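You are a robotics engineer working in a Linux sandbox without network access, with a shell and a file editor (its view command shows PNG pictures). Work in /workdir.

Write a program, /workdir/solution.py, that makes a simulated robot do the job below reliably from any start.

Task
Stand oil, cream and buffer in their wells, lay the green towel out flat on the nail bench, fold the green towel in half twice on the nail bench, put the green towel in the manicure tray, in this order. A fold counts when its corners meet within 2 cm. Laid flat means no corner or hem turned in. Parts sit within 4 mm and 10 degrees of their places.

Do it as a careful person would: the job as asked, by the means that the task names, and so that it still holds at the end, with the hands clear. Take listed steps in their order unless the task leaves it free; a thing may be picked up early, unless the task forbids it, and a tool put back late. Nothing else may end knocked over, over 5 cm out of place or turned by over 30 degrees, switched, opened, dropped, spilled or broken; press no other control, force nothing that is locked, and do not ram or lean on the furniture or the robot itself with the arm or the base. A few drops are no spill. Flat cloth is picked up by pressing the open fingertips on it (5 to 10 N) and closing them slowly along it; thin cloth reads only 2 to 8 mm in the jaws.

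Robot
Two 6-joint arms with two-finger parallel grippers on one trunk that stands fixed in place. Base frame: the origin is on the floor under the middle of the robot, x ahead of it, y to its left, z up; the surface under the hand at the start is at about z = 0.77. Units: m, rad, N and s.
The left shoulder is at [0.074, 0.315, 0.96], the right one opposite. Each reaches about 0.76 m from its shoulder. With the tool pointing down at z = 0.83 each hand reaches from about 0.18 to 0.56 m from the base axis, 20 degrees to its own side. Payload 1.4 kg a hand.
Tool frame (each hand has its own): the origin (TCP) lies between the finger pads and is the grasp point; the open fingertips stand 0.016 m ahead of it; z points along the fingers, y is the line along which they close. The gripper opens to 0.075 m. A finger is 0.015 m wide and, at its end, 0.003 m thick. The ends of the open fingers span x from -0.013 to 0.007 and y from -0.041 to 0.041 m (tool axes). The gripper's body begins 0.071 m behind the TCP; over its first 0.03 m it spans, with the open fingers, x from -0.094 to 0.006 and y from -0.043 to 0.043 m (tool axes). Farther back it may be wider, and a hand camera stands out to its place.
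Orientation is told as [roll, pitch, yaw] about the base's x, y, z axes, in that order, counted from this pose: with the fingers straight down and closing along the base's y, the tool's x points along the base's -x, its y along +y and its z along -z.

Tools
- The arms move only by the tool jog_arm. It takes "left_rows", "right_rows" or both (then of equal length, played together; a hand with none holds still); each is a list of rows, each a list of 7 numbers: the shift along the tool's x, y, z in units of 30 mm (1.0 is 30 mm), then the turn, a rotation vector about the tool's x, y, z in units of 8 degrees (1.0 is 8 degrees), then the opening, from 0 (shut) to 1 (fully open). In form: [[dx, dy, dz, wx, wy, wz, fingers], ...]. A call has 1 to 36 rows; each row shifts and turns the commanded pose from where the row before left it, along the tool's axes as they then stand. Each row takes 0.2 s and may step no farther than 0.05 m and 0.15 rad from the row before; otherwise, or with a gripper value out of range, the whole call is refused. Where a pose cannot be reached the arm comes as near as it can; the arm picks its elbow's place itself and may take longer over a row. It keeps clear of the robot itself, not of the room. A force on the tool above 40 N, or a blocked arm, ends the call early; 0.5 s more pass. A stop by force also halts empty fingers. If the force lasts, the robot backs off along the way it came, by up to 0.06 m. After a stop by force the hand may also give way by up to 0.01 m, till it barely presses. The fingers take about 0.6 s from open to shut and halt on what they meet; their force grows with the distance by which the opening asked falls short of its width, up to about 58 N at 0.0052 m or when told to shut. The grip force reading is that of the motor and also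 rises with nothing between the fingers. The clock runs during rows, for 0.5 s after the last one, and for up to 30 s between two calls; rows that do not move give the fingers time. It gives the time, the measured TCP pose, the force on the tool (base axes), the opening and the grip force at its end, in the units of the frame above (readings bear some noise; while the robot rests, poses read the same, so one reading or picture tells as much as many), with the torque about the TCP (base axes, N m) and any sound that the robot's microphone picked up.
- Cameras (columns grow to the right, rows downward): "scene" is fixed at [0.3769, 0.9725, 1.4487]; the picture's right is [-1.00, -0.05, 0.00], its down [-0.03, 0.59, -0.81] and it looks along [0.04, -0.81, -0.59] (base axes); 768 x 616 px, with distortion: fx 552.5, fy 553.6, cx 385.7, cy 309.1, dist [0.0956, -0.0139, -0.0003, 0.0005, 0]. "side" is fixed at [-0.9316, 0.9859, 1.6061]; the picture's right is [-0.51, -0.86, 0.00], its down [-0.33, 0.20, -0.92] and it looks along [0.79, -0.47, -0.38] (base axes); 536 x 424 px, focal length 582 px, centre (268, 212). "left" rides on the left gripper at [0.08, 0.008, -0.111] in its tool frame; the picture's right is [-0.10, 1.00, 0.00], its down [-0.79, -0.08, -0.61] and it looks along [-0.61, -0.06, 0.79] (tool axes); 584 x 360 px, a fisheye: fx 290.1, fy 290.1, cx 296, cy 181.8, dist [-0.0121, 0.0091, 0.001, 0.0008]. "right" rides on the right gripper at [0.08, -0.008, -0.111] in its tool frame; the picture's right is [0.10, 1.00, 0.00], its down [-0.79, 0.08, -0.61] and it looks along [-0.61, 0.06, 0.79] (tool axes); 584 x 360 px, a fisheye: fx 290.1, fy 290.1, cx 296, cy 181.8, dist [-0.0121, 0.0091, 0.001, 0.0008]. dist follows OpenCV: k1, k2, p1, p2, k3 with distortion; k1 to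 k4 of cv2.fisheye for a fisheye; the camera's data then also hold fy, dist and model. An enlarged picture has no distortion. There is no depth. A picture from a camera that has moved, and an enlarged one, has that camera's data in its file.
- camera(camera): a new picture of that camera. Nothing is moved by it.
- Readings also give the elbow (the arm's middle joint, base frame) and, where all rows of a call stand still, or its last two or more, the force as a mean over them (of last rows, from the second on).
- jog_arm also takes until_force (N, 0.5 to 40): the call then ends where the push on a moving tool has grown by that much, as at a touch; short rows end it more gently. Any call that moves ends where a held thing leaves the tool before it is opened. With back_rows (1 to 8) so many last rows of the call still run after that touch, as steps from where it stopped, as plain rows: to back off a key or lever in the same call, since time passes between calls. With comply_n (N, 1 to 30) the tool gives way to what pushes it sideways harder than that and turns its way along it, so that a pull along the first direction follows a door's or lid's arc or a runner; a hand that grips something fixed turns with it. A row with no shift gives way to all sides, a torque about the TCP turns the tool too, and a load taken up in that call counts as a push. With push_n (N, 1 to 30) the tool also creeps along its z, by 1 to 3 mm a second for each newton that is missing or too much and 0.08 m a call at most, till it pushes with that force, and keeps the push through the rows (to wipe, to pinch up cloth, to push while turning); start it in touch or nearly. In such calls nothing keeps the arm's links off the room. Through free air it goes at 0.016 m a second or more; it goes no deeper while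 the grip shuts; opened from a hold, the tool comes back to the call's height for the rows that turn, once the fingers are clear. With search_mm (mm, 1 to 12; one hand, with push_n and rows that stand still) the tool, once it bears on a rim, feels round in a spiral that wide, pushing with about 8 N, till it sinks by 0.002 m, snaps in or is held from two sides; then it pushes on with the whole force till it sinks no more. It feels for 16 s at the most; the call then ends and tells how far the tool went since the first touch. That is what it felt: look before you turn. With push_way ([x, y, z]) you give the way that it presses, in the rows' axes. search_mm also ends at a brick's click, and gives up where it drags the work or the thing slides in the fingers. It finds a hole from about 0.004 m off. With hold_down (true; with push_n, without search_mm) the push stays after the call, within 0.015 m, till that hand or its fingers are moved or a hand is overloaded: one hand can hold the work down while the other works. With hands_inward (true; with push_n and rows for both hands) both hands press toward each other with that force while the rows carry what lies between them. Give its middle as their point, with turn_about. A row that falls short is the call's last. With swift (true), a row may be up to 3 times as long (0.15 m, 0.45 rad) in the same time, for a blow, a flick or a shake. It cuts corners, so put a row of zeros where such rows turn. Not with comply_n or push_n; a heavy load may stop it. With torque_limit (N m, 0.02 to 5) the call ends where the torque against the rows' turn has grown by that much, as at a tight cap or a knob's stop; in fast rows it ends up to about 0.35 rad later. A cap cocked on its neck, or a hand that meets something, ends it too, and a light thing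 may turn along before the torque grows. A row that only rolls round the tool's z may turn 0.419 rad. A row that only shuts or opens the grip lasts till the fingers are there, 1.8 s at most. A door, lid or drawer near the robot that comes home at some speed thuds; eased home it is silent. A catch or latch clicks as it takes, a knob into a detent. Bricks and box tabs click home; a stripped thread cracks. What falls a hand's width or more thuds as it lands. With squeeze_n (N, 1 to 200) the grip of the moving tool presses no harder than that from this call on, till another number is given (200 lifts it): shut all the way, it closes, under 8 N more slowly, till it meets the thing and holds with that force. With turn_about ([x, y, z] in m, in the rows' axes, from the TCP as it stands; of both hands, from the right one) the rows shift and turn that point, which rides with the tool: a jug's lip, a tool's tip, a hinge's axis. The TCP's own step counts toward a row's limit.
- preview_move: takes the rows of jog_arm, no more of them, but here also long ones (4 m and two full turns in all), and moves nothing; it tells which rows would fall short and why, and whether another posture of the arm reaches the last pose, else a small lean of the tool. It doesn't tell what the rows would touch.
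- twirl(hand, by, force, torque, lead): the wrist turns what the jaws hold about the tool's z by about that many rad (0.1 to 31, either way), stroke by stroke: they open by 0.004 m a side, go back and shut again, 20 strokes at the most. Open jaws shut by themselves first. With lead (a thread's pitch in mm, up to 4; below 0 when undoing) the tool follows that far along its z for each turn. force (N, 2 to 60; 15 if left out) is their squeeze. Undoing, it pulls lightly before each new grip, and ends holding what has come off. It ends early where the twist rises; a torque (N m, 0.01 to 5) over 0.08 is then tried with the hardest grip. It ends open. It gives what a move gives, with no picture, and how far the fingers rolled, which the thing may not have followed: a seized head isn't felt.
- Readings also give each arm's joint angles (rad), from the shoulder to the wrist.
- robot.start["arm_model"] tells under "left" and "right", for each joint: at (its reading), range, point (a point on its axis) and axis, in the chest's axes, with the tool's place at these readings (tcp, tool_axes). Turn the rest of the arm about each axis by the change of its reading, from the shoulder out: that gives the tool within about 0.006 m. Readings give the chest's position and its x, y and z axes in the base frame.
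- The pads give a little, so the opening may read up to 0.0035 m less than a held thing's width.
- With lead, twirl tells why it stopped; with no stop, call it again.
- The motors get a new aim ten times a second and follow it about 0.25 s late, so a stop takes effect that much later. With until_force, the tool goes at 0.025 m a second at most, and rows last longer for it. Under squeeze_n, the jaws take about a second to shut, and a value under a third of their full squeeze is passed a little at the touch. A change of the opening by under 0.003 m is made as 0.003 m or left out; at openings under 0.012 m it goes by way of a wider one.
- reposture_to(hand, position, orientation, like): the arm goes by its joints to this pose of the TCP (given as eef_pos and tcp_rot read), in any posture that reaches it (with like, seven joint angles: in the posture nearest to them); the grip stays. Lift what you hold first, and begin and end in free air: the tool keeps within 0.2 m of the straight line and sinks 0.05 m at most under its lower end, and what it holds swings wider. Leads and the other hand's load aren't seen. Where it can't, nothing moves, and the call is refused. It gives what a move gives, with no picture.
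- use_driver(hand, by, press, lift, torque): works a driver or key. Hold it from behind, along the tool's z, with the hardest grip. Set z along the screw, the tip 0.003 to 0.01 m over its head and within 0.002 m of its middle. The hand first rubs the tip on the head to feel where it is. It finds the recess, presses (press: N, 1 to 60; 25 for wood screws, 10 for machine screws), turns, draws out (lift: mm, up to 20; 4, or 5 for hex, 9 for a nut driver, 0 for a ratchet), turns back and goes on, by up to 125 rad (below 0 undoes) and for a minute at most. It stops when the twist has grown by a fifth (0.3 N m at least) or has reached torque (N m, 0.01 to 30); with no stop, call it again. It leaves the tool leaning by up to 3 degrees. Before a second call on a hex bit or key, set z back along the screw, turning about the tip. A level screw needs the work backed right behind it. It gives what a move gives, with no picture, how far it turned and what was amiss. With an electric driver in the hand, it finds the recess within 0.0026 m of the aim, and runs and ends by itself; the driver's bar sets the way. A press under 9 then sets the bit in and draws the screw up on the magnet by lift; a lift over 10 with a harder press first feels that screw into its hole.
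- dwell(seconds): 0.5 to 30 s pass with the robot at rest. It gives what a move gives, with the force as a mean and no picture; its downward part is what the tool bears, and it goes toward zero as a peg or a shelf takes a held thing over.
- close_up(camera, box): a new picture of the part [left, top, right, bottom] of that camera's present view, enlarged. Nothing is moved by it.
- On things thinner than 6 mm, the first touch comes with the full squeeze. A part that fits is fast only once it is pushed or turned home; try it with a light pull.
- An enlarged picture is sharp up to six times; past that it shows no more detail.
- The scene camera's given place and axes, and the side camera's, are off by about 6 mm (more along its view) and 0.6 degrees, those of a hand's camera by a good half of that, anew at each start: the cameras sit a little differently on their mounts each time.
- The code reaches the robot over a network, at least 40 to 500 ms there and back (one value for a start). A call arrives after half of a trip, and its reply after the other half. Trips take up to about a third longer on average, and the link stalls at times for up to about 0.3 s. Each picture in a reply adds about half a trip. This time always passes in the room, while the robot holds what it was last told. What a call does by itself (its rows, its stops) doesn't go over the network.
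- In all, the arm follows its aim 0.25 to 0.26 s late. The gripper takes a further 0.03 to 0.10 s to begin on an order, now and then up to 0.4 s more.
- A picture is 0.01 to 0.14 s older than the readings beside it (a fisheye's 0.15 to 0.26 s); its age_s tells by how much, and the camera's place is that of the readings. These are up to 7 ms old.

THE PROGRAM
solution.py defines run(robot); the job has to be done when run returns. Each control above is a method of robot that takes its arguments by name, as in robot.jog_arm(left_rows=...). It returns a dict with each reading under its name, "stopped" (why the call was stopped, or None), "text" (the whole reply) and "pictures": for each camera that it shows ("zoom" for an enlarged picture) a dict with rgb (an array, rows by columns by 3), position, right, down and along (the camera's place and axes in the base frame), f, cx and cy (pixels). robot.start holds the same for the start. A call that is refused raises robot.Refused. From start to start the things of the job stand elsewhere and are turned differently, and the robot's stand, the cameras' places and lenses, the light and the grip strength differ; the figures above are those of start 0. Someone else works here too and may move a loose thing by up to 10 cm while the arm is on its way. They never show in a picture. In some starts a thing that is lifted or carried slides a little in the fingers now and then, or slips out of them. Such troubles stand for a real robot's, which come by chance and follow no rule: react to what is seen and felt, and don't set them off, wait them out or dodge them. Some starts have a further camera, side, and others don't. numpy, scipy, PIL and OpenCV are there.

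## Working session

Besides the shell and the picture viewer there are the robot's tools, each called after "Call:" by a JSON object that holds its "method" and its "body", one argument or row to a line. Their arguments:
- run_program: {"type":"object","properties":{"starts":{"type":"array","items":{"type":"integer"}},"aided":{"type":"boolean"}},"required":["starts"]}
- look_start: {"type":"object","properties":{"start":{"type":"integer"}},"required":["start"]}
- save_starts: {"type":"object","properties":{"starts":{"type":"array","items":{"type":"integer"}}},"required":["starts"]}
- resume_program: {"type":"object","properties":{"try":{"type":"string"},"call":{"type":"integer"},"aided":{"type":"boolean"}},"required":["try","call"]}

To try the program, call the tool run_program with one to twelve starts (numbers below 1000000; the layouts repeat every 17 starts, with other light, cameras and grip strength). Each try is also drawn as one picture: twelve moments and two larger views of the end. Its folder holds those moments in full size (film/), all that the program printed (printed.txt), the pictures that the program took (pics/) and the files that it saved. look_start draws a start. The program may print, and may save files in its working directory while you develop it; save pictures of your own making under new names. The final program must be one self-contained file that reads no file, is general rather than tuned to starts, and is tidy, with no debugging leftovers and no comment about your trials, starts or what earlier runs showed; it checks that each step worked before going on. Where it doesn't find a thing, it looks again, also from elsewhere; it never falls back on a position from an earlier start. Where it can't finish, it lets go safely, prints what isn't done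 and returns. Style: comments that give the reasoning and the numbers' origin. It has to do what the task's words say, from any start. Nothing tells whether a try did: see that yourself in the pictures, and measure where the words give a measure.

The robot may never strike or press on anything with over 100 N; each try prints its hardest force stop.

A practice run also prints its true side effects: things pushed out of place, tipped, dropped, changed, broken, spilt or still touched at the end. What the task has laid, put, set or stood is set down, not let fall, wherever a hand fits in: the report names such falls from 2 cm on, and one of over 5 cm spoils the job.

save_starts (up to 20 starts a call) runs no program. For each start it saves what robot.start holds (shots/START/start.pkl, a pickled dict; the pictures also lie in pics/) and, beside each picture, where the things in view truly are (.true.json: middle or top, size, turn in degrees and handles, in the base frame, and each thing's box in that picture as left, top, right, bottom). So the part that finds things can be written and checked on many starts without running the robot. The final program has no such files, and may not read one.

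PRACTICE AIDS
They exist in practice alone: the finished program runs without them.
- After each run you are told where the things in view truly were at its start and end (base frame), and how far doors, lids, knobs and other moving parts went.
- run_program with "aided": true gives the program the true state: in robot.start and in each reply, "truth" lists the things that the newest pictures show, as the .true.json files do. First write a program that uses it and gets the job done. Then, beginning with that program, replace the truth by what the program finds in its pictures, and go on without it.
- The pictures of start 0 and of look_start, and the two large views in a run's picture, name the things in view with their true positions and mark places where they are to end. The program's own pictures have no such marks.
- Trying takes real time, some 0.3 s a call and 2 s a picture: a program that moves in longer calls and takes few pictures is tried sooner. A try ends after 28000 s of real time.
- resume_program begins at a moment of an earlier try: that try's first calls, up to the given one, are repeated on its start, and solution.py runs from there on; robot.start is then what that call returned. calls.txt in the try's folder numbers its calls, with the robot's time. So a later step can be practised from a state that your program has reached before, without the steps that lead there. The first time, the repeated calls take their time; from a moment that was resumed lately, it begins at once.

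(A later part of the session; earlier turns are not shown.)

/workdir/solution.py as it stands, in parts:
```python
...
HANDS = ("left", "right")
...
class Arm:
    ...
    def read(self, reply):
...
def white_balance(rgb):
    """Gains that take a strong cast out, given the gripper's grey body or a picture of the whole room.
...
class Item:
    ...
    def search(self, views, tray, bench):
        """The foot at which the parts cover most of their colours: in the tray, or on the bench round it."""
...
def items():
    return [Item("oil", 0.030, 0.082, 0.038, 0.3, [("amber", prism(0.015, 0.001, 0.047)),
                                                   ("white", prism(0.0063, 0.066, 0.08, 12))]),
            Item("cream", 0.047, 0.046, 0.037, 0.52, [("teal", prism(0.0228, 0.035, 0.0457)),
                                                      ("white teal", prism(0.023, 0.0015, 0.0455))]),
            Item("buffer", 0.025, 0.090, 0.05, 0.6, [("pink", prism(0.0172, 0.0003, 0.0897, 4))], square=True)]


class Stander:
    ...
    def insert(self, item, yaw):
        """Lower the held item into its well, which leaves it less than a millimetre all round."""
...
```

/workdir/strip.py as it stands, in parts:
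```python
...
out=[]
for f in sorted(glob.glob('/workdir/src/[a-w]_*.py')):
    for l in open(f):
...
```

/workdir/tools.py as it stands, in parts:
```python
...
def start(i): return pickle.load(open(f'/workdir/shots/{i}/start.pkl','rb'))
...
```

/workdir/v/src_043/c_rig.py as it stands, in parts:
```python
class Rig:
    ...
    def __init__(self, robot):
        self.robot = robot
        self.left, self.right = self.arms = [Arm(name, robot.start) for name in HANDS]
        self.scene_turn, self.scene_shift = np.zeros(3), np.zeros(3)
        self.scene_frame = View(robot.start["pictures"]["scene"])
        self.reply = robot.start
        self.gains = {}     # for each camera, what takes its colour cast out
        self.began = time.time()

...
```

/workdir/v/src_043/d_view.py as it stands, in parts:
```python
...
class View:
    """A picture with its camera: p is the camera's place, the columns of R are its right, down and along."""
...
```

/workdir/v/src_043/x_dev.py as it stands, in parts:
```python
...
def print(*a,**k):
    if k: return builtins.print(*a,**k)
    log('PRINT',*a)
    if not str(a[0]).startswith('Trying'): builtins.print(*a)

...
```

```bash
cd /workdir && cat src/e_tray.py; grep -n "def look" -A32 src/c_rig.py; ls t_*.py | tr '\n' ' '; head -70 runs/043_start102/calls.txt | cut -c1-110
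```

```text
# ----------------------------------------------------------------------------------------------- tray

class Tray:
    """The manicure tray: its place, and the edges of its top face, measured in enlarged pictures.

    Its own x runs along the row of wells, its y from the open part to the wells; z = 0 is the top face.
    """

    TOP, FLOOR = BENCH_Z + 0.022, BENCH_Z + 0.006
    DEPTH = TOP - FLOOR
    HALF = np.array([0.136, 0.138])
    MIRROR = 0.158      # so far beyond the tray's middle the room is free of the mirror behind it
    OPEN_MIDDLE, OPEN_HALF = np.array([0.0, -0.030]), np.array([0.130, 0.102])
    WELLS = {"oil": (-0.085, 0.105), "cream": (0.0, 0.105), "buffer": (0.085, 0.105)}
    WELL_HALF = {"oil": 0.0157, "cream": 0.0237, "buffer": 0.0132}

    def __init__(self, xy, yaw):
        self.p, self.yaw = at(xy, self.TOP), yaw
        self.R = rot_z(yaw)

    def to_base(self, own):
        own = np.asarray(own, float)
        return self.p + (at(own, 0) if own.shape == (2,) else own) @ self.R.T

    def to_own(self, xy):
        return (np.asarray(xy)[..., :2] - self.p[:2]) @ self.R[:2, :2]

    def box(self, margin, height=0.0):
        return self.to_base([[sx * (self.HALF[0] + margin), sy * (self.HALF[1] + margin), z]
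                             for sx in (-1, 1) for sy in (-1, 1) for z in (0, height)])

    def well(self, name):
        return at(self.to_base(self.WELLS[name]), self.FLOOR)

    def level(self, xy):
        """The height at which a thing would stand at these places: NaN on the rims, where nothing can."""
        own = self.to_own(xy)
        block = (abs(own[:, 0]) < self.HALF[0]) & (abs(own[:, 1] - 0.105) < 0.025)
        return np.select([np.all(abs(own - self.OPEN_MIDDLE) < self.OPEN_HALF - 0.008, 1), block,
                          np.any(abs(own) > self.HALF + 0.008, 1)], [self.FLOOR, self.TOP, BENCH_Z], np.nan)

    def solids(self):
        """The three rims and the block with the wells."""
        (x, y), back = self.HALF, self.OPEN_MIDDLE[1] + self.OPEN_HALF[1]
        parts = [((x - 0.003, 0), (0.003, y)), ((0.003 - x, 0), (0.003, y)), ((0, 0.003 - y), (x, 0.003)),
                 ((0, (back + y) / 2), (x, (y - back) / 2))]
        return [Solid(self.to_base(middle), self.TOP, half, self.yaw) for middle, half in parts]

    @classmethod
    def edges(cls):
        """Points on the top face's edges, and at each the direction into the face."""
        points, inward = [], []

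        def rectangle(middle, half, sign, step):
            for axis, end in itertools.product((0, 1), (-1, 1)):
                normal = np.eye(2)[axis] * end
                for s in np.arange(-half[1 - axis] + step, half[1 - axis] - step / 2, step):
                    points.append(np.asarray(middle) + normal * half[axis] + np.eye(2)[1 - axis] * s)
                    inward.append(sign * normal)

        rectangle((0, 0), cls.HALF, -1, 0.005)
        rectangle(cls.OPEN_MIDDLE, cls.OPEN_HALF, 1, 0.005)
        rectangle(cls.WELLS["buffer"], [cls.WELL_HALF["buffer"]] * 2, 1, 0.002)
        for name in ("oil", "cream"):
            for angle in np.arange(0, 2 * np.pi, 0.002 / cls.WELL_HALF[name]):
                points.append(cls.WELLS[name] + cls.WELL_HALF[name] * way(angle))
                inward.append(way(angle))
        return tuple(np.c_[np.array(a), np.zeros(len(a))] for a in (points, inward))


TRAY_EDGE, TRAY_INWARD = Tray.edges()


def paleness(view, sigma):
    """High on the tray's top face, which is brighter than its walls and less red than the bench; NaN off wood."""
    r, g, b = np.moveaxis(blurred(view.rgb, sigma) + 8, -1, 0)
    wood = (r > 1.04 * b) & (g > 0.98 * b) & (r > 0.95 * g) & (r > 50)
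    return np.where(wood, 2 * np.log(g) - np.log(r), np.nan).astype(np.float32)


def edge_support(inside, outside):
    """How well pairs of samples on the two sides of the model's edges agree with it, from 0 to 1."""
    return np.nansum(np.clip(inside - outside, -0.15, 0.25), -1) / (0.25 * inside.shape[-1])


def search_tray(view):
    """The best place for the tray anywhere on the bench, to about 2 mm and 1 degree, and its support."""
    plan = Plan((0.1, -0.5), (0.95, 0.85), 0.002)
    image = plan.draw(view, paleness(view, 0.7), Tray.TOP, np.nan)
    # For each of 16 directions, a map of the step that an edge facing that way would have here.
    cells = np.stack(np.indices(plan.shape)[::-1], -1).astype(float)
    steps = [np.nan_to_num(np.clip(sample(image, cells + 1.3 * way(a)[::-1], np.nan)
                                   - sample(image, cells - 1.6 * way(a)[::-1], np.nan), -0.15, 0.25))
             for a in np.arange(16) * np.pi / 8]
    reach = 100
    rows, columns = plan.shape[0] - 2 * reach, plan.shape[1] - 2 * reach
    best = (-1.0, None)
    for yaw in np.radians(np.arange(0, 360, 2)):
        R = rot_z(yaw)
        total = np.zeros((rows, columns), np.float32)
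        for point, inward in zip(TRAY_EDGE[::3] @ R.T, TRAY_INWARD[::3] @ R.T):
            i, j = np.round(point[:2] / plan.step).astype(int) + reach
            total += steps[int(round(heading(inward) / (np.pi / 8))) % 16][i:i + rows, j:j + columns]
        cell = np.unravel_index(np.argmax(total), total.shape)
        if total[cell] > best[0]:
            best = total[cell], Tray(plan.place(np.add(cell, reach)), yaw)
    return best[1], best[0] / (0.25 * len(TRAY_EDGE[::3]))


def match_edges(image, uv, normal, reach):
    """Near each pixel, the place where the image rises most along its normal, and a weight for that rise."""
    offsets = np.arange(-reach - 1, reach + 1.01, 0.25)
    profile = sample(image, uv[:, None] + offsets[None, :, None] * normal[:, None], np.nan)
    rise, offsets = np.nan_to_num(profile[:, 8:] - profile[:, :-8]), offsets[4:-4]
    peak = np.zeros(rise.shape, bool)
    peak[:, 1:-1] = (rise[:, 1:-1] >= rise[:, :-2]) & (rise[:, 1:-1] > rise[:, 2:])
    best = np.argmax(peak * np.minimum(rise, 0.3) * np.exp(-0.5 * (offsets / reach) ** 2), 1)
    strength = (peak * rise)[np.arange(len(uv)), best] * np.isfinite(profile).all(1)
    return uv + offsets[best][:, None] * normal, np.minimum(strength / 0.15, 1) * (strength > 0.04)


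def fit_camera(view, tray, reaches=(5, 3, 2, 2), turn=0.05, shift=0.02):
    """Move the camera till the tray's edges fit the picture, starting this far off at the most.

    Returns how many edge points fit, and the information matrix of the camera's turn and shift (base axes).
    """
    image = paleness(view, 0.8)
    points, inward = tray.to_base(TRAY_EDGE), TRAY_INWARD @ tray.R.T
    for reach in reaches:
        uv = view.project(points)
        normal = unit(view.project(points + 1e-4 * np.cross(inward, UP)) - uv)[:, ::-1] * [1, -1]
        normal *= np.sign(np.sum(normal * (view.project(points + 1e-4 * inward) - uv), 1))[:, None]
        uv, weight = match_edges(image, uv, normal, reach)

        def misses(x):
            seen = view.pixels((points - view.p - x[3:]) @ (rot_vec(x[:3]) @ view.R))
            return np.r_[weight * np.sum((seen - uv) * normal, 1), 0.3 * x[:3] / turn, 0.3 * x[3:] / shift]

        fit = least_squares(misses, np.zeros(6), loss="cauchy", f_scale=0.15 * reach + 0.1,
                            x_scale=[1, 1, 1, 0.3, 0.3, 0.3], max_nfev=12)
        view.R, view.p = rot_vec(fit.x[:3]) @ view.R, view.p + fit.x[3:]
    good = (weight > 0) & (abs(fit.fun[:-6]) < 0.6 * weight)
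    # Neighbouring points share their errors, so each counts as 1 px rather than the 0.3 px it scatters.
    return int(good.sum()), fit.jac[:-6].T @ fit.jac[:-6]


def search_camera(view, tray, turn, shift):
    """Fit a hand camera whose pose is still off by up to this turn and shift, from several first guesses."""
    image = paleness(view, 1.5)
    pairs = [tray.to_base(TRAY_EDGE[::3] + d * TRAY_INWARD[::3]) for d in (0.0025, -0.003)]
    pivot = tray.p - view.p
    rng = np.random.default_rng(0)
    # A guess turns the view (which slides the picture) and swings the camera round the tray (which warps it).
    step = 0.003 / np.linalg.norm(pivot)
    grid = step * np.arange(-round(turn / step), round(turn / step) + 1)
    turns = rot_vec(np.array([[a, b, 0] for a in grid for b in grid]) @ view.R.T)
    guesses = []
    for k in range(24):
        swing = rot_vec(rng.normal(size=3) * turn / 3 * (k > 0))
        p = tray.p - swing @ pivot + unit(pivot) * rng.normal() * shift / 3 * (k > 0)
        axes = turns @ swing @ view.R
        support = edge_support(*[sample(image, view.pixels((points - p) @ axes), np.nan) for points in pairs])
        guesses.append((support.max(), p, axes[np.argmax(support)]))
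    fits = []
    for _, view.p, view.R in sorted(guesses, key=lambda g: -g[0])[:4]:
        fits.append(fit_camera(view, tray) + (view.p, view.R))
    count, information, view.p, view.R = max(fits, key=lambda f: f[0])
    return count, information

152:    def look(self, arm=None, at_points=None):
153-        """A picture from an arm's camera or the scene camera, enlarged to these points if some are given."""
154-        name = arm.name if arm else "scene"
155-        if at_points is None:
156-            picture = self.robot.camera(camera=name)["pictures"][name]
157-        else:
158-            frame = self.placed(self.scene_frame.copy(), None) if arm is None else self.hand_frame(arm)
159-            uv, size = frame.project(at_points), np.array(frame.rgb.shape[1::-1])
160-            low, high = np.clip(uv.min(0), 0, size - 60), np.clip(uv.max(0), 60, size)
161-            box = [int(low[0]), int(low[1]), int(high[0]), int(high[1])]
162-            picture = self.robot.close_up(camera=name, box=box)["pictures"]["zoom"]
163-        view = View(picture)
164-        if name not in self.gains:
165-            self.gains[name] = white_balance(view.rgb[-60:-15, 230:360] if arm else view.rgb)
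166-        view.rgb = view.rgb * self.gains[name]
167-        return self.placed(view, arm)
168-
169-    def hand_frame(self, arm):
170-        """The view that the arm's camera has now, without taking a picture."""
171-        start = self.robot.start
172-        view = View(start["pictures"][arm.name])
173-        p, R = Arm(arm.name, start).reading
174-        view.p, view.R = arm.reading[0] + arm.reading[1] @ R.T @ (view.p - p), arm.reading[1] @ R.T @ view.R
175-        return self.placed(view, arm)
176-
177-    def placed(self, view, arm):
178-        """Put a picture's camera where the calibration says it truly is."""
179-        view.arm = arm
180-        if arm is None:
181-            view.given = view.p, view.R
182-        else:
183-            p, R = arm.reading
184-            view.q, view.given = arm.q, (R.T @ (view.p - p), R.T @ view.R)
t_e.py t_far.py t_feat.py t_g.py t_g1.py t_gap.py t_h.py t_h2.py t_items.py t_loc.py t_oil.py t_over.py t_p.py t_plan.py t_reach.py t_reach2.py t_reach3.py t_reach4.py t_s2.py t_set.py t_set2.py t_set3.py t_shape.py t_sight.py t_strip.py t_swap.py t_t.py t_tray.py t_ts.py t_w.py t_wb.py t_wb2.py t_z.py 1 5.1 s jog_arm
2 5.3 s camera
3 7.9 s close_up
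4 10.6 s jog_arm
5 10.8 s camera
6 15.2 s jog_arm
7 15.3 s camera
8 18.1 s jog_arm
9 18.3 s camera
10 22.8 s jog_arm
11 30.5 s jog_arm
12 30.7 s camera
13 35.8 s jog_arm
14 36.0 s camera
15 42.3 s jog_arm
16 42.5 s camera
17 50.1 s jog_arm
18 50.3 s camera
19 55.1 s jog_arm
20 55.3 s camera
21 66.3 s jog_arm
22 66.5 s close_up
23 67.3 s camera
24 70.0 s close_up
25 73.0 s jog_arm
26 73.2 s camera
27 77.8 s jog_arm
28 78.0 s camera
29 80.8 s jog_arm
30 81.0 s camera
31 85.2 s jog_arm
32 92.9 s jog_arm
33 93.1 s camera
34 97.9 s jog_arm
35 98.1 s camera
36 104.2 s jog_arm
37 104.4 s camera
38 110.9 s jog_arm
39 111.1 s camera
40 122.1 s jog_arm
41 122.3 s close_up
42 123.1 s camera
43 125.4 s close_up
44 128.3 s jog_arm
45 128.5 s camera
46 132.7 s jog_arm
47 132.9 s camera
48 135.6 s jog_arm
49 135.8 s camera
50 140.2 s jog_arm
51 147.9 s jog_arm
52 148.1 s camera
53 153.9 s jog_arm
54 154.1 s camera
55 159.2 s jog_arm
56 159.4 s camera
57 166.4 s jog_arm
58 166.6 s camera
59 173.8 s jog_arm
60 174.0 s close_up
```

```bash
cd /workdir && cat > /tmp/m.py <<'E'
import cv2,numpy as np,sys,glob
sys.path.insert(0,'/workdir')
import solution as S
rows=[]
for st,names in ((102,['007_left','016_right','019_right']),(104,['006_left','016_right','019_right'])):
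    r=[]
    for n in names:
        im=cv2.imread(f'runs/043_start{st}/pics/{n}.png'); rgb=im[...,::-1].astype(np.float32)
        p=rgb[-60:-15,230:360]; print(st,n,np.median(p,axis=(0,1)),S.white_balance(p))
        r.append(im)
    rows.append(np.hstack(r))
cv2.imwrite('/tmp/m.png',np.vstack(rows))
for st in range(102,114):
    o=[]
    for c in('left','right','scene'):
        f=sorted(glob.glob(f'runs/043_start{st}/pics/*_{c}.png'))[1]; rgb=cv2.imread(f)[...,::-1].astype(np.float32); p=rgb if c=='scene' else rgb[-60:-15,230:360]
        o.append((np.round(np.median((p+1)/(p[...,1:2]+1),axis=(0,1))[[0,2]],2).tolist(),np.round(S.white_balance(p),2).tolist()))
    print(st,o)
E
python3 /tmp/m.py; ls runs/043_start111/pics | grep png | tail -22 | tr '\n' ' '; sed -n '/^class Item/,/^class Stander/p' solution.py; cat t_wb2.py
```

```text
102 007_left [45. 43. 42.] [1. 1. 1.]
102 016_right [36. 27. 21.] [0.8371955 1.        1.1452804]
102 019_right [39. 28. 22.] [0.8371955 1.        1.1180499]
104 006_left [52. 40. 34.] [0.9786319 1.        1.0130091]
104 016_right [42. 28. 19.] [0.75      1.        1.3144444]
104 019_right [43. 28. 18.] [0.74186045 1.         1.2847059 ]
102 [([1.0399999618530273, 0.9800000190734863], [1.0, 1.0, 1.0]), ([1.3300000429153442, 0.7900000214576721], [0.8399999737739563, 1.0, 1.149999976158142]), ([1.090000033378601, 0.8700000047683716], [1.0, 1.0, 1.0])]
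103 [([1.0199999809265137, 0.9800000190734863], [1.0, 1.0, 1.0]), ([1.0800000429153442, 0.9399999976158142], [1.0, 1.0, 1.0]), ([1.100000023841858, 0.8700000047683716], [1.0, 1.0, 1.0])]
104 [([1.2400000095367432, 0.8500000238418579], [0.9800000190734863, 1.0, 1.0099999904632568]), ([1.4700000286102295, 0.6899999976158142], [0.75, 1.0, 1.309999942779541]), ([1.159999966621399, 0.8100000023841858], [0.9900000095367432, 1.0, 1.0299999713897705])]
105 [([1.0299999713897705, 1.0199999809265137], [1.0099999904632568, 1.0, 0.9900000095367432]), ([1.1299999952316284, 0.9700000286102295], [1.0, 1.0, 1.0]), ([1.090000033378601, 0.9200000166893005], [1.0, 1.0, 1.0])]
106 [([1.0499999523162842, 0.9300000071525574], [1.0, 1.0, 1.0]), ([1.090000033378601, 0.9100000262260437], [1.0, 1.0, 1.0]), ([1.1200000047683716, 0.8399999737739563], [1.0, 1.0, 1.0])]
107 [([1.090000033378601, 0.9399999976158142], [1.0, 1.0, 1.0]), ([1.1200000047683716, 0.9200000166893005], [1.0, 1.0, 1.0]), ([1.159999966621399, 0.8399999737739563], [1.0, 1.0, 1.0])]
108 [([1.100000023841858, 0.9599999785423279], [1.0, 1.0, 1.0]), ([1.149999976158142, 0.949999988079071], [1.0, 1.0, 1.0]), ([1.100000023841858, 0.8899999856948853], [1.0, 1.0, 1.0])]
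109 [([1.0399999618530273, 0.9399999976158142], [1.0, 1.0, 1.0]), ([1.1699999570846558, 0.8899999856948853], [1.0, 1.0, 1.0]), ([1.1100000143051147, 0.8600000143051147], [1.0, 1.0, 1.0])]
110 [([1.1200000047683716, 0.9300000071525574], [1.0, 1.0, 1.0]), ([1.2100000381469727, 0.8799999952316284], [1.0, 1.0, 1.0]), ([1.1399999856948853, 0.8399999737739563], [1.0, 1.0, 1.0])]
111 [([1.100000023841858, 0.8999999761581421], [1.0, 1.0, 1.0]), ([1.090000033378601, 0.9200000166893005], [1.0, 1.0, 1.0]), ([1.090000033378601, 0.8700000047683716], [1.0, 1.0, 1.0])]
112 [([1.1100000143051147, 0.9300000071525574], [1.0, 1.0, 1.0]), ([1.1200000047683716, 0.949999988079071], [1.0, 1.0, 1.0]), ([1.1399999856948853, 0.8700000047683716], [1.0, 1.0, 1.0])]
113 [([1.090000033378601, 0.949999988079071], [1.0, 1.0, 1.0]), ([1.100000023841858, 0.9300000071525574], [1.0, 1.0, 1.0]), ([1.1200000047683716, 0.8600000143051147], [1.0, 1.0, 1.0])]
101_zoom.png 103_left.png 106_left.png 107_zoom.png 109_zoom.png 112_left.png 115_left.png 116_zoom.png 118_zoom.png 121_left.png 124_left.png 125_zoom.png 127_zoom.png 130_left.png 132_left.png 133_zoom.png 136_zoom.png 138_left.png 141_left.png 142_zoom.png 144_zoom.png 146_left.png class Item:
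    """A thing that goes into a well. Its parts are convex shapes of known colours, measured in enlarged pictures."""

    def __init__(self, name, width, height, hold, shows, parts, square=False):
        self.name, self.width, self.height, self.parts, self.square = name, width, height, parts, square
        self.shows = shows  # the least share of its outline that has its colours when it stands upright in its well
        self.hold = hold    # height of the TCP over the foot: the fingertips stay 5 mm or more above the well's rim
        self.foot, self.yaw = None, 0.0

    def solid(self):
        if self.square:
            return Solid(self.foot, self.foot[2] + self.height, [self.width / 2] * 2, self.yaw)
        return Solid(self.foot, self.foot[2] + self.height, radius=self.width / 2)

    def search(self, views, tray, bench):
        """The foot at which the parts cover most of their colours: in the tray, or on the bench round it."""
        xy = Plan((bench.edge, tray.p[1] - 0.26), (bench.edge + 0.32, tray.p[1] + 0.26), 0.004).xy.reshape(-1, 2)
        feet = np.c_[xy, tray.level(xy)][np.isfinite(tray.level(xy))]
        cover = 1.0
        for view, (colours, shape) in itertools.product(views, self.parts):
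            # The colour has to fill the outline, and must end at it; a thing in front only weakens the first test.
            middle, image = shape.mean(0), np.clip(np.nan_to_num(tint(view, colours)) * 10, 0, 1)
            spokes = outline(view, tray.p + shape)[0][::3] - tray.p - middle
            core, inside, outside = (
                sample(image, view.project(feet[:, None] + middle + points)).mean(1)
                for points in (spokes / 2, spokes - 0.002 * unit(spokes), spokes + 0.004 * unit(spokes)))
            cover = cover * np.maximum(core / 2 + inside - 1.5 * outside, 0.05)
        return feet[np.argmax(cover)]

    def fit(self, views, foot, axes, loose=False, sunk=0.0):
        """Move the shape till its outline fits the pictures. Returns its foot, its axes and the share that fits.

        It stays upright on its level unless it is loose, as in the fingers; so much of it may be sunk in a well.
        """
        pairs = [(k, view, tint(view, colours), np.maximum(shape, [-1, -1, sunk]))
                 for k, view in enumerate(views) for colours, shape in self.parts]
        # How far it may be off in shift and turn. Blur and shade also swell each outline a little, and shift it up,
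        # down and in depth; sideways they act alike on both edges, so that direction is the one to trust.
        sizes = np.r_[0.01, 0.01, 0.004 * loose, [0.01 * loose] * 2, 0.3 * self.square,
                      [0.0007 * loose, 0.002 * loose] * len(views), [0.0002] * len(pairs)]
        x = np.zeros(len(sizes))
        placed = lambda x: (foot + (x * sizes)[:3], rot_vec((x * sizes)[3:6]) @ axes)
        for reach in (6, 4, 2, 1.2):    # mm
            p, R = placed(x)
            matches = []
            for k, view, image, shape in pairs:
                pixel = 1000 * dist(view.p, p) / view.f[0]
                places, inward = outline(view, p + shape @ R.T)
                edge, weight = match_edges(image, view.project(places), inward, max(reach / pixel, 2))
                matches.append((k, view, (places - p) @ R, edge, inward * pixel, weight))
            weights, scale = np.concatenate([match[-1] for match in matches]), 0.25 * reach + 0.1

            def misses(x):
                (p, R), (shifts, swells) = placed(x), np.split((x * sizes)[6:], [2 * len(views)])
                return np.concatenate([
                    np.sum((view.project(p + shifts[2 * k] * UP + shifts[2 * k + 1] * unit(p - view.p) + own @ R.T) - edge)
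                           * inward, 1) - 1000 * swell for (k, view, own, edge, inward, _), swell in zip(matches, swells)])

            robust = lambda r: np.sign(r) * scale * np.sqrt(np.log1p((r / scale) ** 2))
            x = least_squares(lambda x: np.r_[weights * robust(misses(x)), x], x, max_nfev=15).x
        return placed(x) + (np.mean((weights > 0.3) & (abs(misses(x)) < 0.8)),)

    def cover(self, views, foot, axes, sunk):
        """The share of its least visible part that shows the part's colours, in the picture that shows it best."""
        shares = np.zeros((len(self.parts), len(views)))
        for (i, (colours, shape)), (k, view) in itertools.product(enumerate(self.parts), enumerate(views)):
            mask = np.zeros(view.rgb.shape[:2], np.uint8)
            uv = view.project(foot + np.maximum(shape, [-1, -1, sunk]) @ axes.T)
            cv2.fillConvexPoly(mask, cv2.convexHull(uv.astype(np.int32)), 1)
            shares[i, k] = np.sum(tint(view, colours)[mask > 0] > 0) / max(mask.sum(), 1)
        return shares.max(1).min()

    def locate(self, views, tray, bench, near=None):
        """Find the item standing upright in some pictures, near a place or anywhere. Returns whether it was found."""
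        guesses = [(near, 0.0)] if near is not None else [(tray.well(self.name), Tray.DEPTH), (None, 0.0)]
        yaws = self.yaw + np.radians([0, 30, 60] if self.square else [0])
        for guess, sunk in guesses:
            guess = self.search(views, tray, bench) if guess is None else guess
            # The item's colours cover half of its outline or more; those of an empty well a fifth at the most.
            if self.cover(views, guess, rot_z(self.yaw), sunk) < 0.25:
                continue
            fits = [self.fit(views, guess, rot_z(yaw), sunk=sunk) for yaw in yaws]
            foot, axes, share = max(fits, key=lambda fit: fit[2])
            # A well leaves it less than a millimetre, so what fits farther off than the cameras err is not in it.
            placed = dist(foot, guess) < 0.006 and share > 0.15 if sunk else share > 0.24
            if placed and self.cover(views, foot, axes, sunk) > (self.shows if sunk else 0.35):
                self.foot, self.yaw = (guess if sunk else foot), heading(axes[:, 0])
                return True
        return False


def items():
    return [Item("oil", 0.030, 0.082, 0.038, 0.3, [("amber", prism(0.015, 0.001, 0.047)),
                                                   ("white", prism(0.0063, 0.066, 0.08, 12))]),
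            Item("cream", 0.047, 0.046, 0.037, 0.52, [("teal", prism(0.0228, 0.035, 0.0457)),
                                                      ("white teal", prism(0.023, 0.0015, 0.0455))]),
            Item("buffer", 0.025, 0.090, 0.05, 0.6, [("pink", prism(0.0172, 0.0003, 0.0897, 4))], square=True)]


class Stander:
import glob,cv2,numpy as np,re
seen={}
for f in glob.glob('runs/*/pics/000_scene.png')+glob.glob('shots/*/pics/000_scene.png'):
    n=int(re.search(r'(\d+)/pics',f).group(1)); seen.setdefault(n,f)
rows=[]
for n,f in sorted(seen.items()):
    row=[n]
    for cam in ('scene','left','right'):
        im=cv2.imread(f.replace('scene',cam))[...,::-1].astype(float)+1
        if cam!='scene': im=im[300:345,230:360]
        im=im.reshape(-1,3); row+=[np.median(im[:,0]/im[:,1]),np.median(im[:,2]/im[:,1])] if cam=='scene' else list(im.mean(0)[[0,2]]/im.mean(0)[1])
    rows.append(row)
A=np.array(rows); print(len(A)); print(np.round(np.percentile(A[:,1:],[0,3,10,50,90,97,100],axis=0),2))
z=abs(A[:,1:]-np.median(A[:,1:],0)).max(1); print(np.round(A[np.argsort(-z)[:6]],2))
```

View /tmp/m.png

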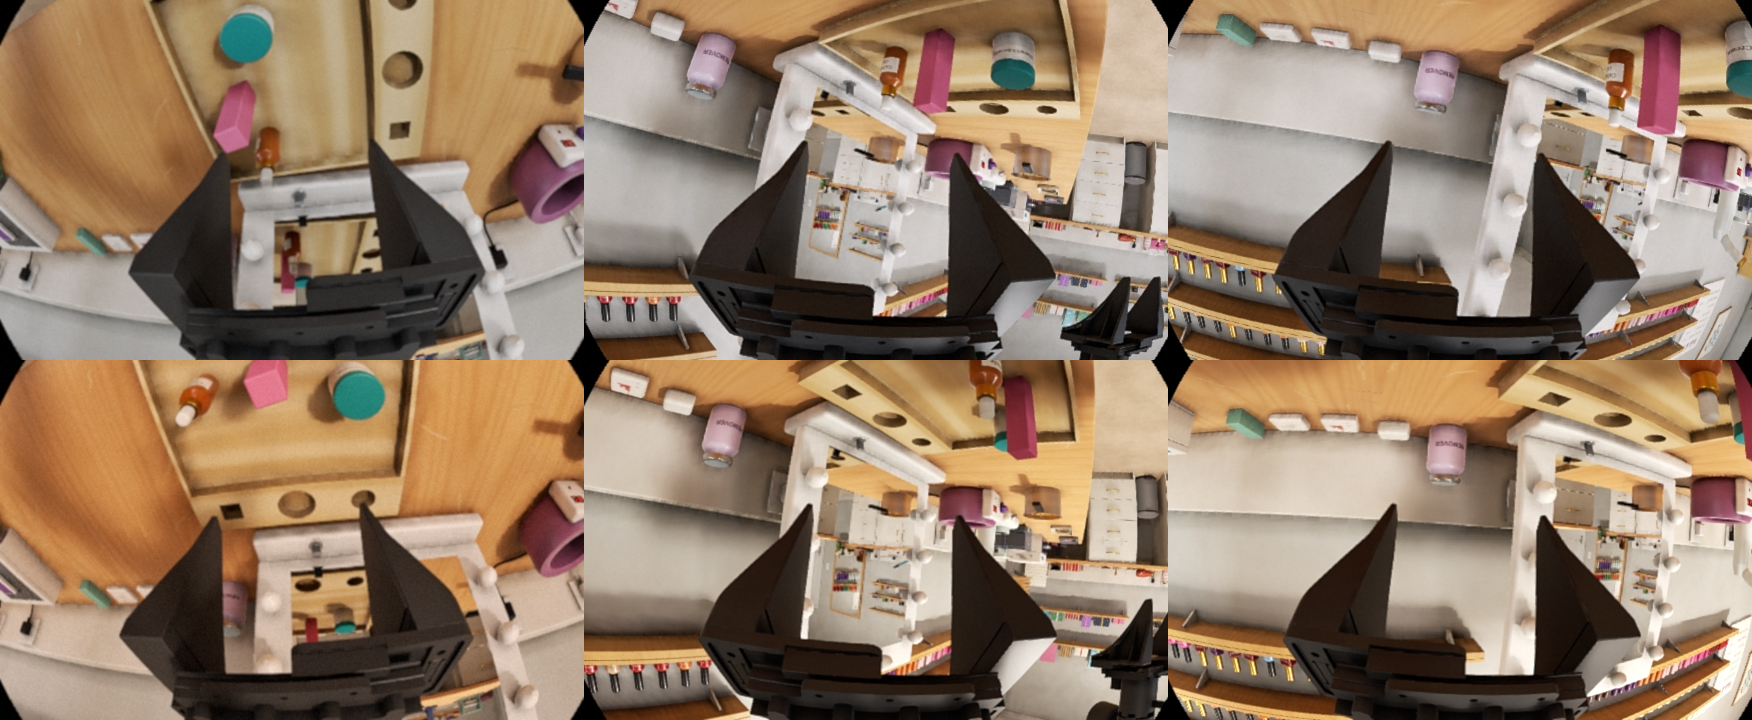

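```bash
cd /workdir && cat > /tmp/e2.py <<'E'
def sub(f,a,b):
    p='/workdir/src/'+f; s=open(p).read(); assert s.count(a)==1,(f,a,s.count(a)); open(p,'w').write(s.replace(a,b))
sub('c_rig.py','''        self.gains = {}     # for each camera, what takes its colour cast out
''','''        # Colour casts are judged in the first pictures: once a hand leans, the bench's light tints its body.
        first = {name: View(robot.start["pictures"][name]).rgb for name in HANDS + ("scene",)}
        self.gains = {name: white_balance(rgb[-60:-15, 230:360] if name in HANDS else rgb) for name, rgb in first.items()}
''')
sub('c_rig.py','''        if name not in self.gains:
            self.gains[name] = white_balance(view.rgb[-60:-15, 230:360] if arm else view.rgb)
''','')
E
python3 /tmp/e2.py; cat > /tmp/m.py <<'E'
import cv2,numpy as np,sys,glob,re
sys.path.insert(0,'/workdir')
import solution as S
seen={}
for f in glob.glob('runs/*/pics/000_scene.png')+glob.glob('shots/*/pics/000_scene.png'):
    n=int(re.search(r'(\d+)/pics',f).group(1))
    if n not in seen or 'shots' in f: seen[n]=f
print(len(seen))
for n,f in sorted(seen.items()):
    for c in('left','right','scene'):
        rgb=cv2.imread(f.replace('scene',c))[...,::-1].astype(np.float32); p=rgb if c=='scene' else rgb[-60:-15,230:360]; g=S.white_balance(p)
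        if abs(g-1).max()>0.005: print(n,c,np.round(g,2),end='; ')
r=[cv2.resize(cv2.imread(f'runs/043_start111/pics/{n}.png'),(876,540)) for n in('112_left','115_left','116_zoom','118_zoom')]
cv2.imwrite('/tmp/m.png',np.vstack([np.hstack(r[:2]),np.hstack(r[2:])]))
E
python3 /tmp/m.py; grep -n "def tint" -B22 -A14 solution.py; sed -n 75,120p runs/043_start111/calls.txt | tr '\n' ';'; cat runs/043_start111/pics/115_left.json; sed -n 1,30p src/d_view.py
```

```text
66
1 right [1.03 1.   0.96]; 2 left [1.09 1.   0.94]; 3 left [1.15 1.   0.9 ]; 3 right [1.03 1.   0.97]; 5 right [1.01 1.   0.99]; 7 right [1.02 1.   0.97]; 9 left [1.04 1.   0.95]; 9 right [1.03 1.   0.96]; 10 left [1.17 1.   0.87]; 10 right [1.1  1.   0.92]; 13 left [1.01 1.   0.99]; 13 scene [1.01 1.   1.  ]; 14 scene [1.   1.   1.01]; 15 left [1.08 1.   0.86]; 15 right [1.04 1.   0.94]; 16 left [1.12 1.   0.87]; 16 right [1.04 1.   0.95]; 17 scene [0.99 1.   1.02]; 20 scene [0.98 1.   1.03]; 21 scene [1.   1.   1.01]; 34 right [1.09 1.   0.97]; 44 right [1.01 1.   0.99]; 57 left [0.98 1.   1.05]; 57 right [1.03 1.   0.97]; 68 right [1.03 1.   0.97]; 77 right [1.03 1.   0.97]; 83 right [1.02 1.   0.99]; 85 right [1.03 1.   0.97]; 87 right [1.5  1.   0.81]; 88 left [1.02 1.   0.97]; 88 right [1.08 1.   0.92]; 93 scene [0.99 1.   1.01]; 99 left [1.01 1.   0.98]; 101 scene [0.97 1.   1.05]; 102 right [1.01 1.   0.99]; 103 left [1.01 1.   0.99]; 104 scene [1.   1.   1.01]; 105 left [1.03 1.   0.94]; 105 right [1.01 1.   0.99]; 109 left [1.01 1.   0.99]; 109 right [1.01 1.   0.99]; 921-            patch = warmth[abs(xs - tray.p[0] - 0.03) < 0.13][:, beside]
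922-            if np.isfinite(patch).mean() > 0.1:
923-                maps.append(warmth / np.nanmedian(patch))
924-        maps = np.array(maps)
925-        rise = np.nansum(np.clip(maps[:, 3:] - maps[:, :-3], -0.3, 0.3)[:, :, beside], axis=(0, 2))
926-        self.edge = xs[np.argmax(rise * (xs[3:] < tray.p[0] - 0.1))] + 1.5 * plan.step
927-        # A tall thing hides bench from some cameras only, so a spot is bare if any of them sees it bare.
928-        bare = np.nan_to_num(maps).max(0) > 0.72
929-        taken = lambda near, far: bare[(xs > self.edge + near) & (xs < self.edge + far)].mean(0) < 0.4
930-        right = ys[taken(0.26, 0.32) & (ys < tray_side - 0.1)].max(initial=ys[0])
931-        self.middle = min((right + tray_side) / 2, right + 0.24)
932-        # The blurriest picture sets each border, about 1 cm inside the mirror's foot.
933-        self.mirror_end = ys[taken(0.335, 0.385) & (ys > self.middle)].min(initial=ys[-1]) - 0.02
934-        # The dust extractor is 75 mm high, and its knob reaches to 0.22 m from the edge.
935-        self.extractor = Solid([self.edge + 0.33, right - 0.15], BENCH_Z + 0.075, (0.11, 0.153))
936-
937-    def place(self, u, v, h=0.0):
938-        return np.array([self.edge + u, self.middle + v, BENCH_Z + h])
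939-
940-
941-# ------------------------------------------------------------------------------------ oil, cream and buffer
942-
943:def tint(view, colours):
944-    """An image that is above zero on these colours. Thresholds lie halfway to the tray's nearest other colour."""
945-    r, g, b = np.moveaxis(blurred(view.rgb, 0.8) + 8, -1, 0)
946-    images = {"pink": lambda: np.minimum((r - g) / (r + g) - 0.08, 1.5 * (b - g) / (b + g) + 0.02),
947-              "teal": lambda: 0.6 * (np.minimum(b, g) - r) / (np.minimum(b, g) + r) - 0.12,
948-              "amber": lambda: np.minimum((r - 1.55 * g) / (r + g + 60), (g - b) / (g + b) - 0.1),
949-              "white": lambda: np.minimum((b - r) / (b + r) + 0.14, 0.12 - abs(r - g) / (r + g))}
950-    image = np.max([images[colour]() for colour in colours.split()], 0)
951-    return np.where(view.hidden(surely=True), np.nan, 2 * np.clip(image, -0.3, 0.3)).astype(np.float32)
952-
953-
954-def prism(radius, low, high, sides=32):
955-    angles = (np.arange(sides) + 0.5) * 2 * np.pi / sides
956-    return np.array([at(radius * way(a), z) for a in angles for z in (low, high)])
957-
75 121.9 s jog_arm;76 123.1 s jog_arm;77 124.1 s jog_arm;78 125.1 s jog_arm;79 126.7 s jog_arm;80 128.5 s jog_arm;81 132.3 s jog_arm;82 132.4 s close_up;83 136.0 s jog_arm;84 136.1 s camera;85 145.7 s jog_arm;86 145.8 s camera;87 146.3 s close_up;88 152.3 s jog_arm;89 152.5 s close_up;90 156.0 s jog_arm;91 156.1 s camera;92 165.6 s jog_arm;93 165.7 s camera;94 166.2 s close_up;95 172.2 s jog_arm;96 172.3 s close_up;97 175.8 s jog_arm;98 175.9 s camera;99 185.4 s jog_arm;100 185.5 s camera;101 186.1 s close_up;102 192.5 s jog_arm;103 192.6 s close_up;104 196.1 s jog_arm;105 196.2 s camera;106 205.3 s jog_arm;107 205.4 s camera;108 205.9 s close_up;109 211.9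 s jog_arm;110 212.0 s close_up;111 215.5 s jog_arm;112 215.6 s camera;113 224.9 s jog_arm;114 225.0 s camera;115 225.5 s close_up;116 231.0 s jog_arm;117 231.1 s close_up;118 234.6 s jog_arm;119 234.6 s camera;120 242.2 s jog_arm;{"position": [0.3641, 0.4466, 0.9028], "right": [0.7966, 0.6043, 0.0105], "down": [0.0324, -0.06, 0.9977], "along": [0.6036, -0.7945, -0.0674], "f": 290.1, "cx": 296.0, "cy": 181.8, "fy": 290.1, "dist": [-0.0121, 0.0091, 0.001, 0.0008], "model": "fisheye", "age_s": 0.155}
# ------------------------------------------------------------------------------------------- pictures

class View:
    """A picture with its camera: p is the camera's place, the columns of R are its right, down and along."""

    def __init__(self, picture):
        self.picture, self.rgb = picture, picture["rgb"]
        self.p = np.array(picture["position"], float)
        self.R = Rotation.from_matrix(np.array([picture[k] for k in ("right", "down", "along")]).T).as_matrix()
        self.f = np.array([picture["f"], picture.get("fy", picture["f"])])
        self.c = np.array([picture["cx"], picture["cy"]])
        self.model, self.k = picture.get("model"), picture.get("dist")

    def copy(self):
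        return View(self.picture)

    def pixels(self, c):
        """Pixels of points given in the camera's own axes."""
        k = self.k
        if self.model == "fisheye":
            r = np.hypot(c[..., 0], c[..., 1]) + 1e-12
            t = np.arctan2(r, c[..., 2])
            t2 = t * t
            xy = c[..., :2] * (t * (1 + t2 * (k[0] + t2 * (k[1] + t2 * (k[2] + t2 * k[3])))) / r)[..., None]
        else:
            xy = c[..., :2] / np.maximum(c[..., 2:], 1e-6)
            if self.model == "radial":
                x, y = xy[..., 0], xy[..., 1]
                r2 = np.minimum(x * x + y * y, 2.0)
```

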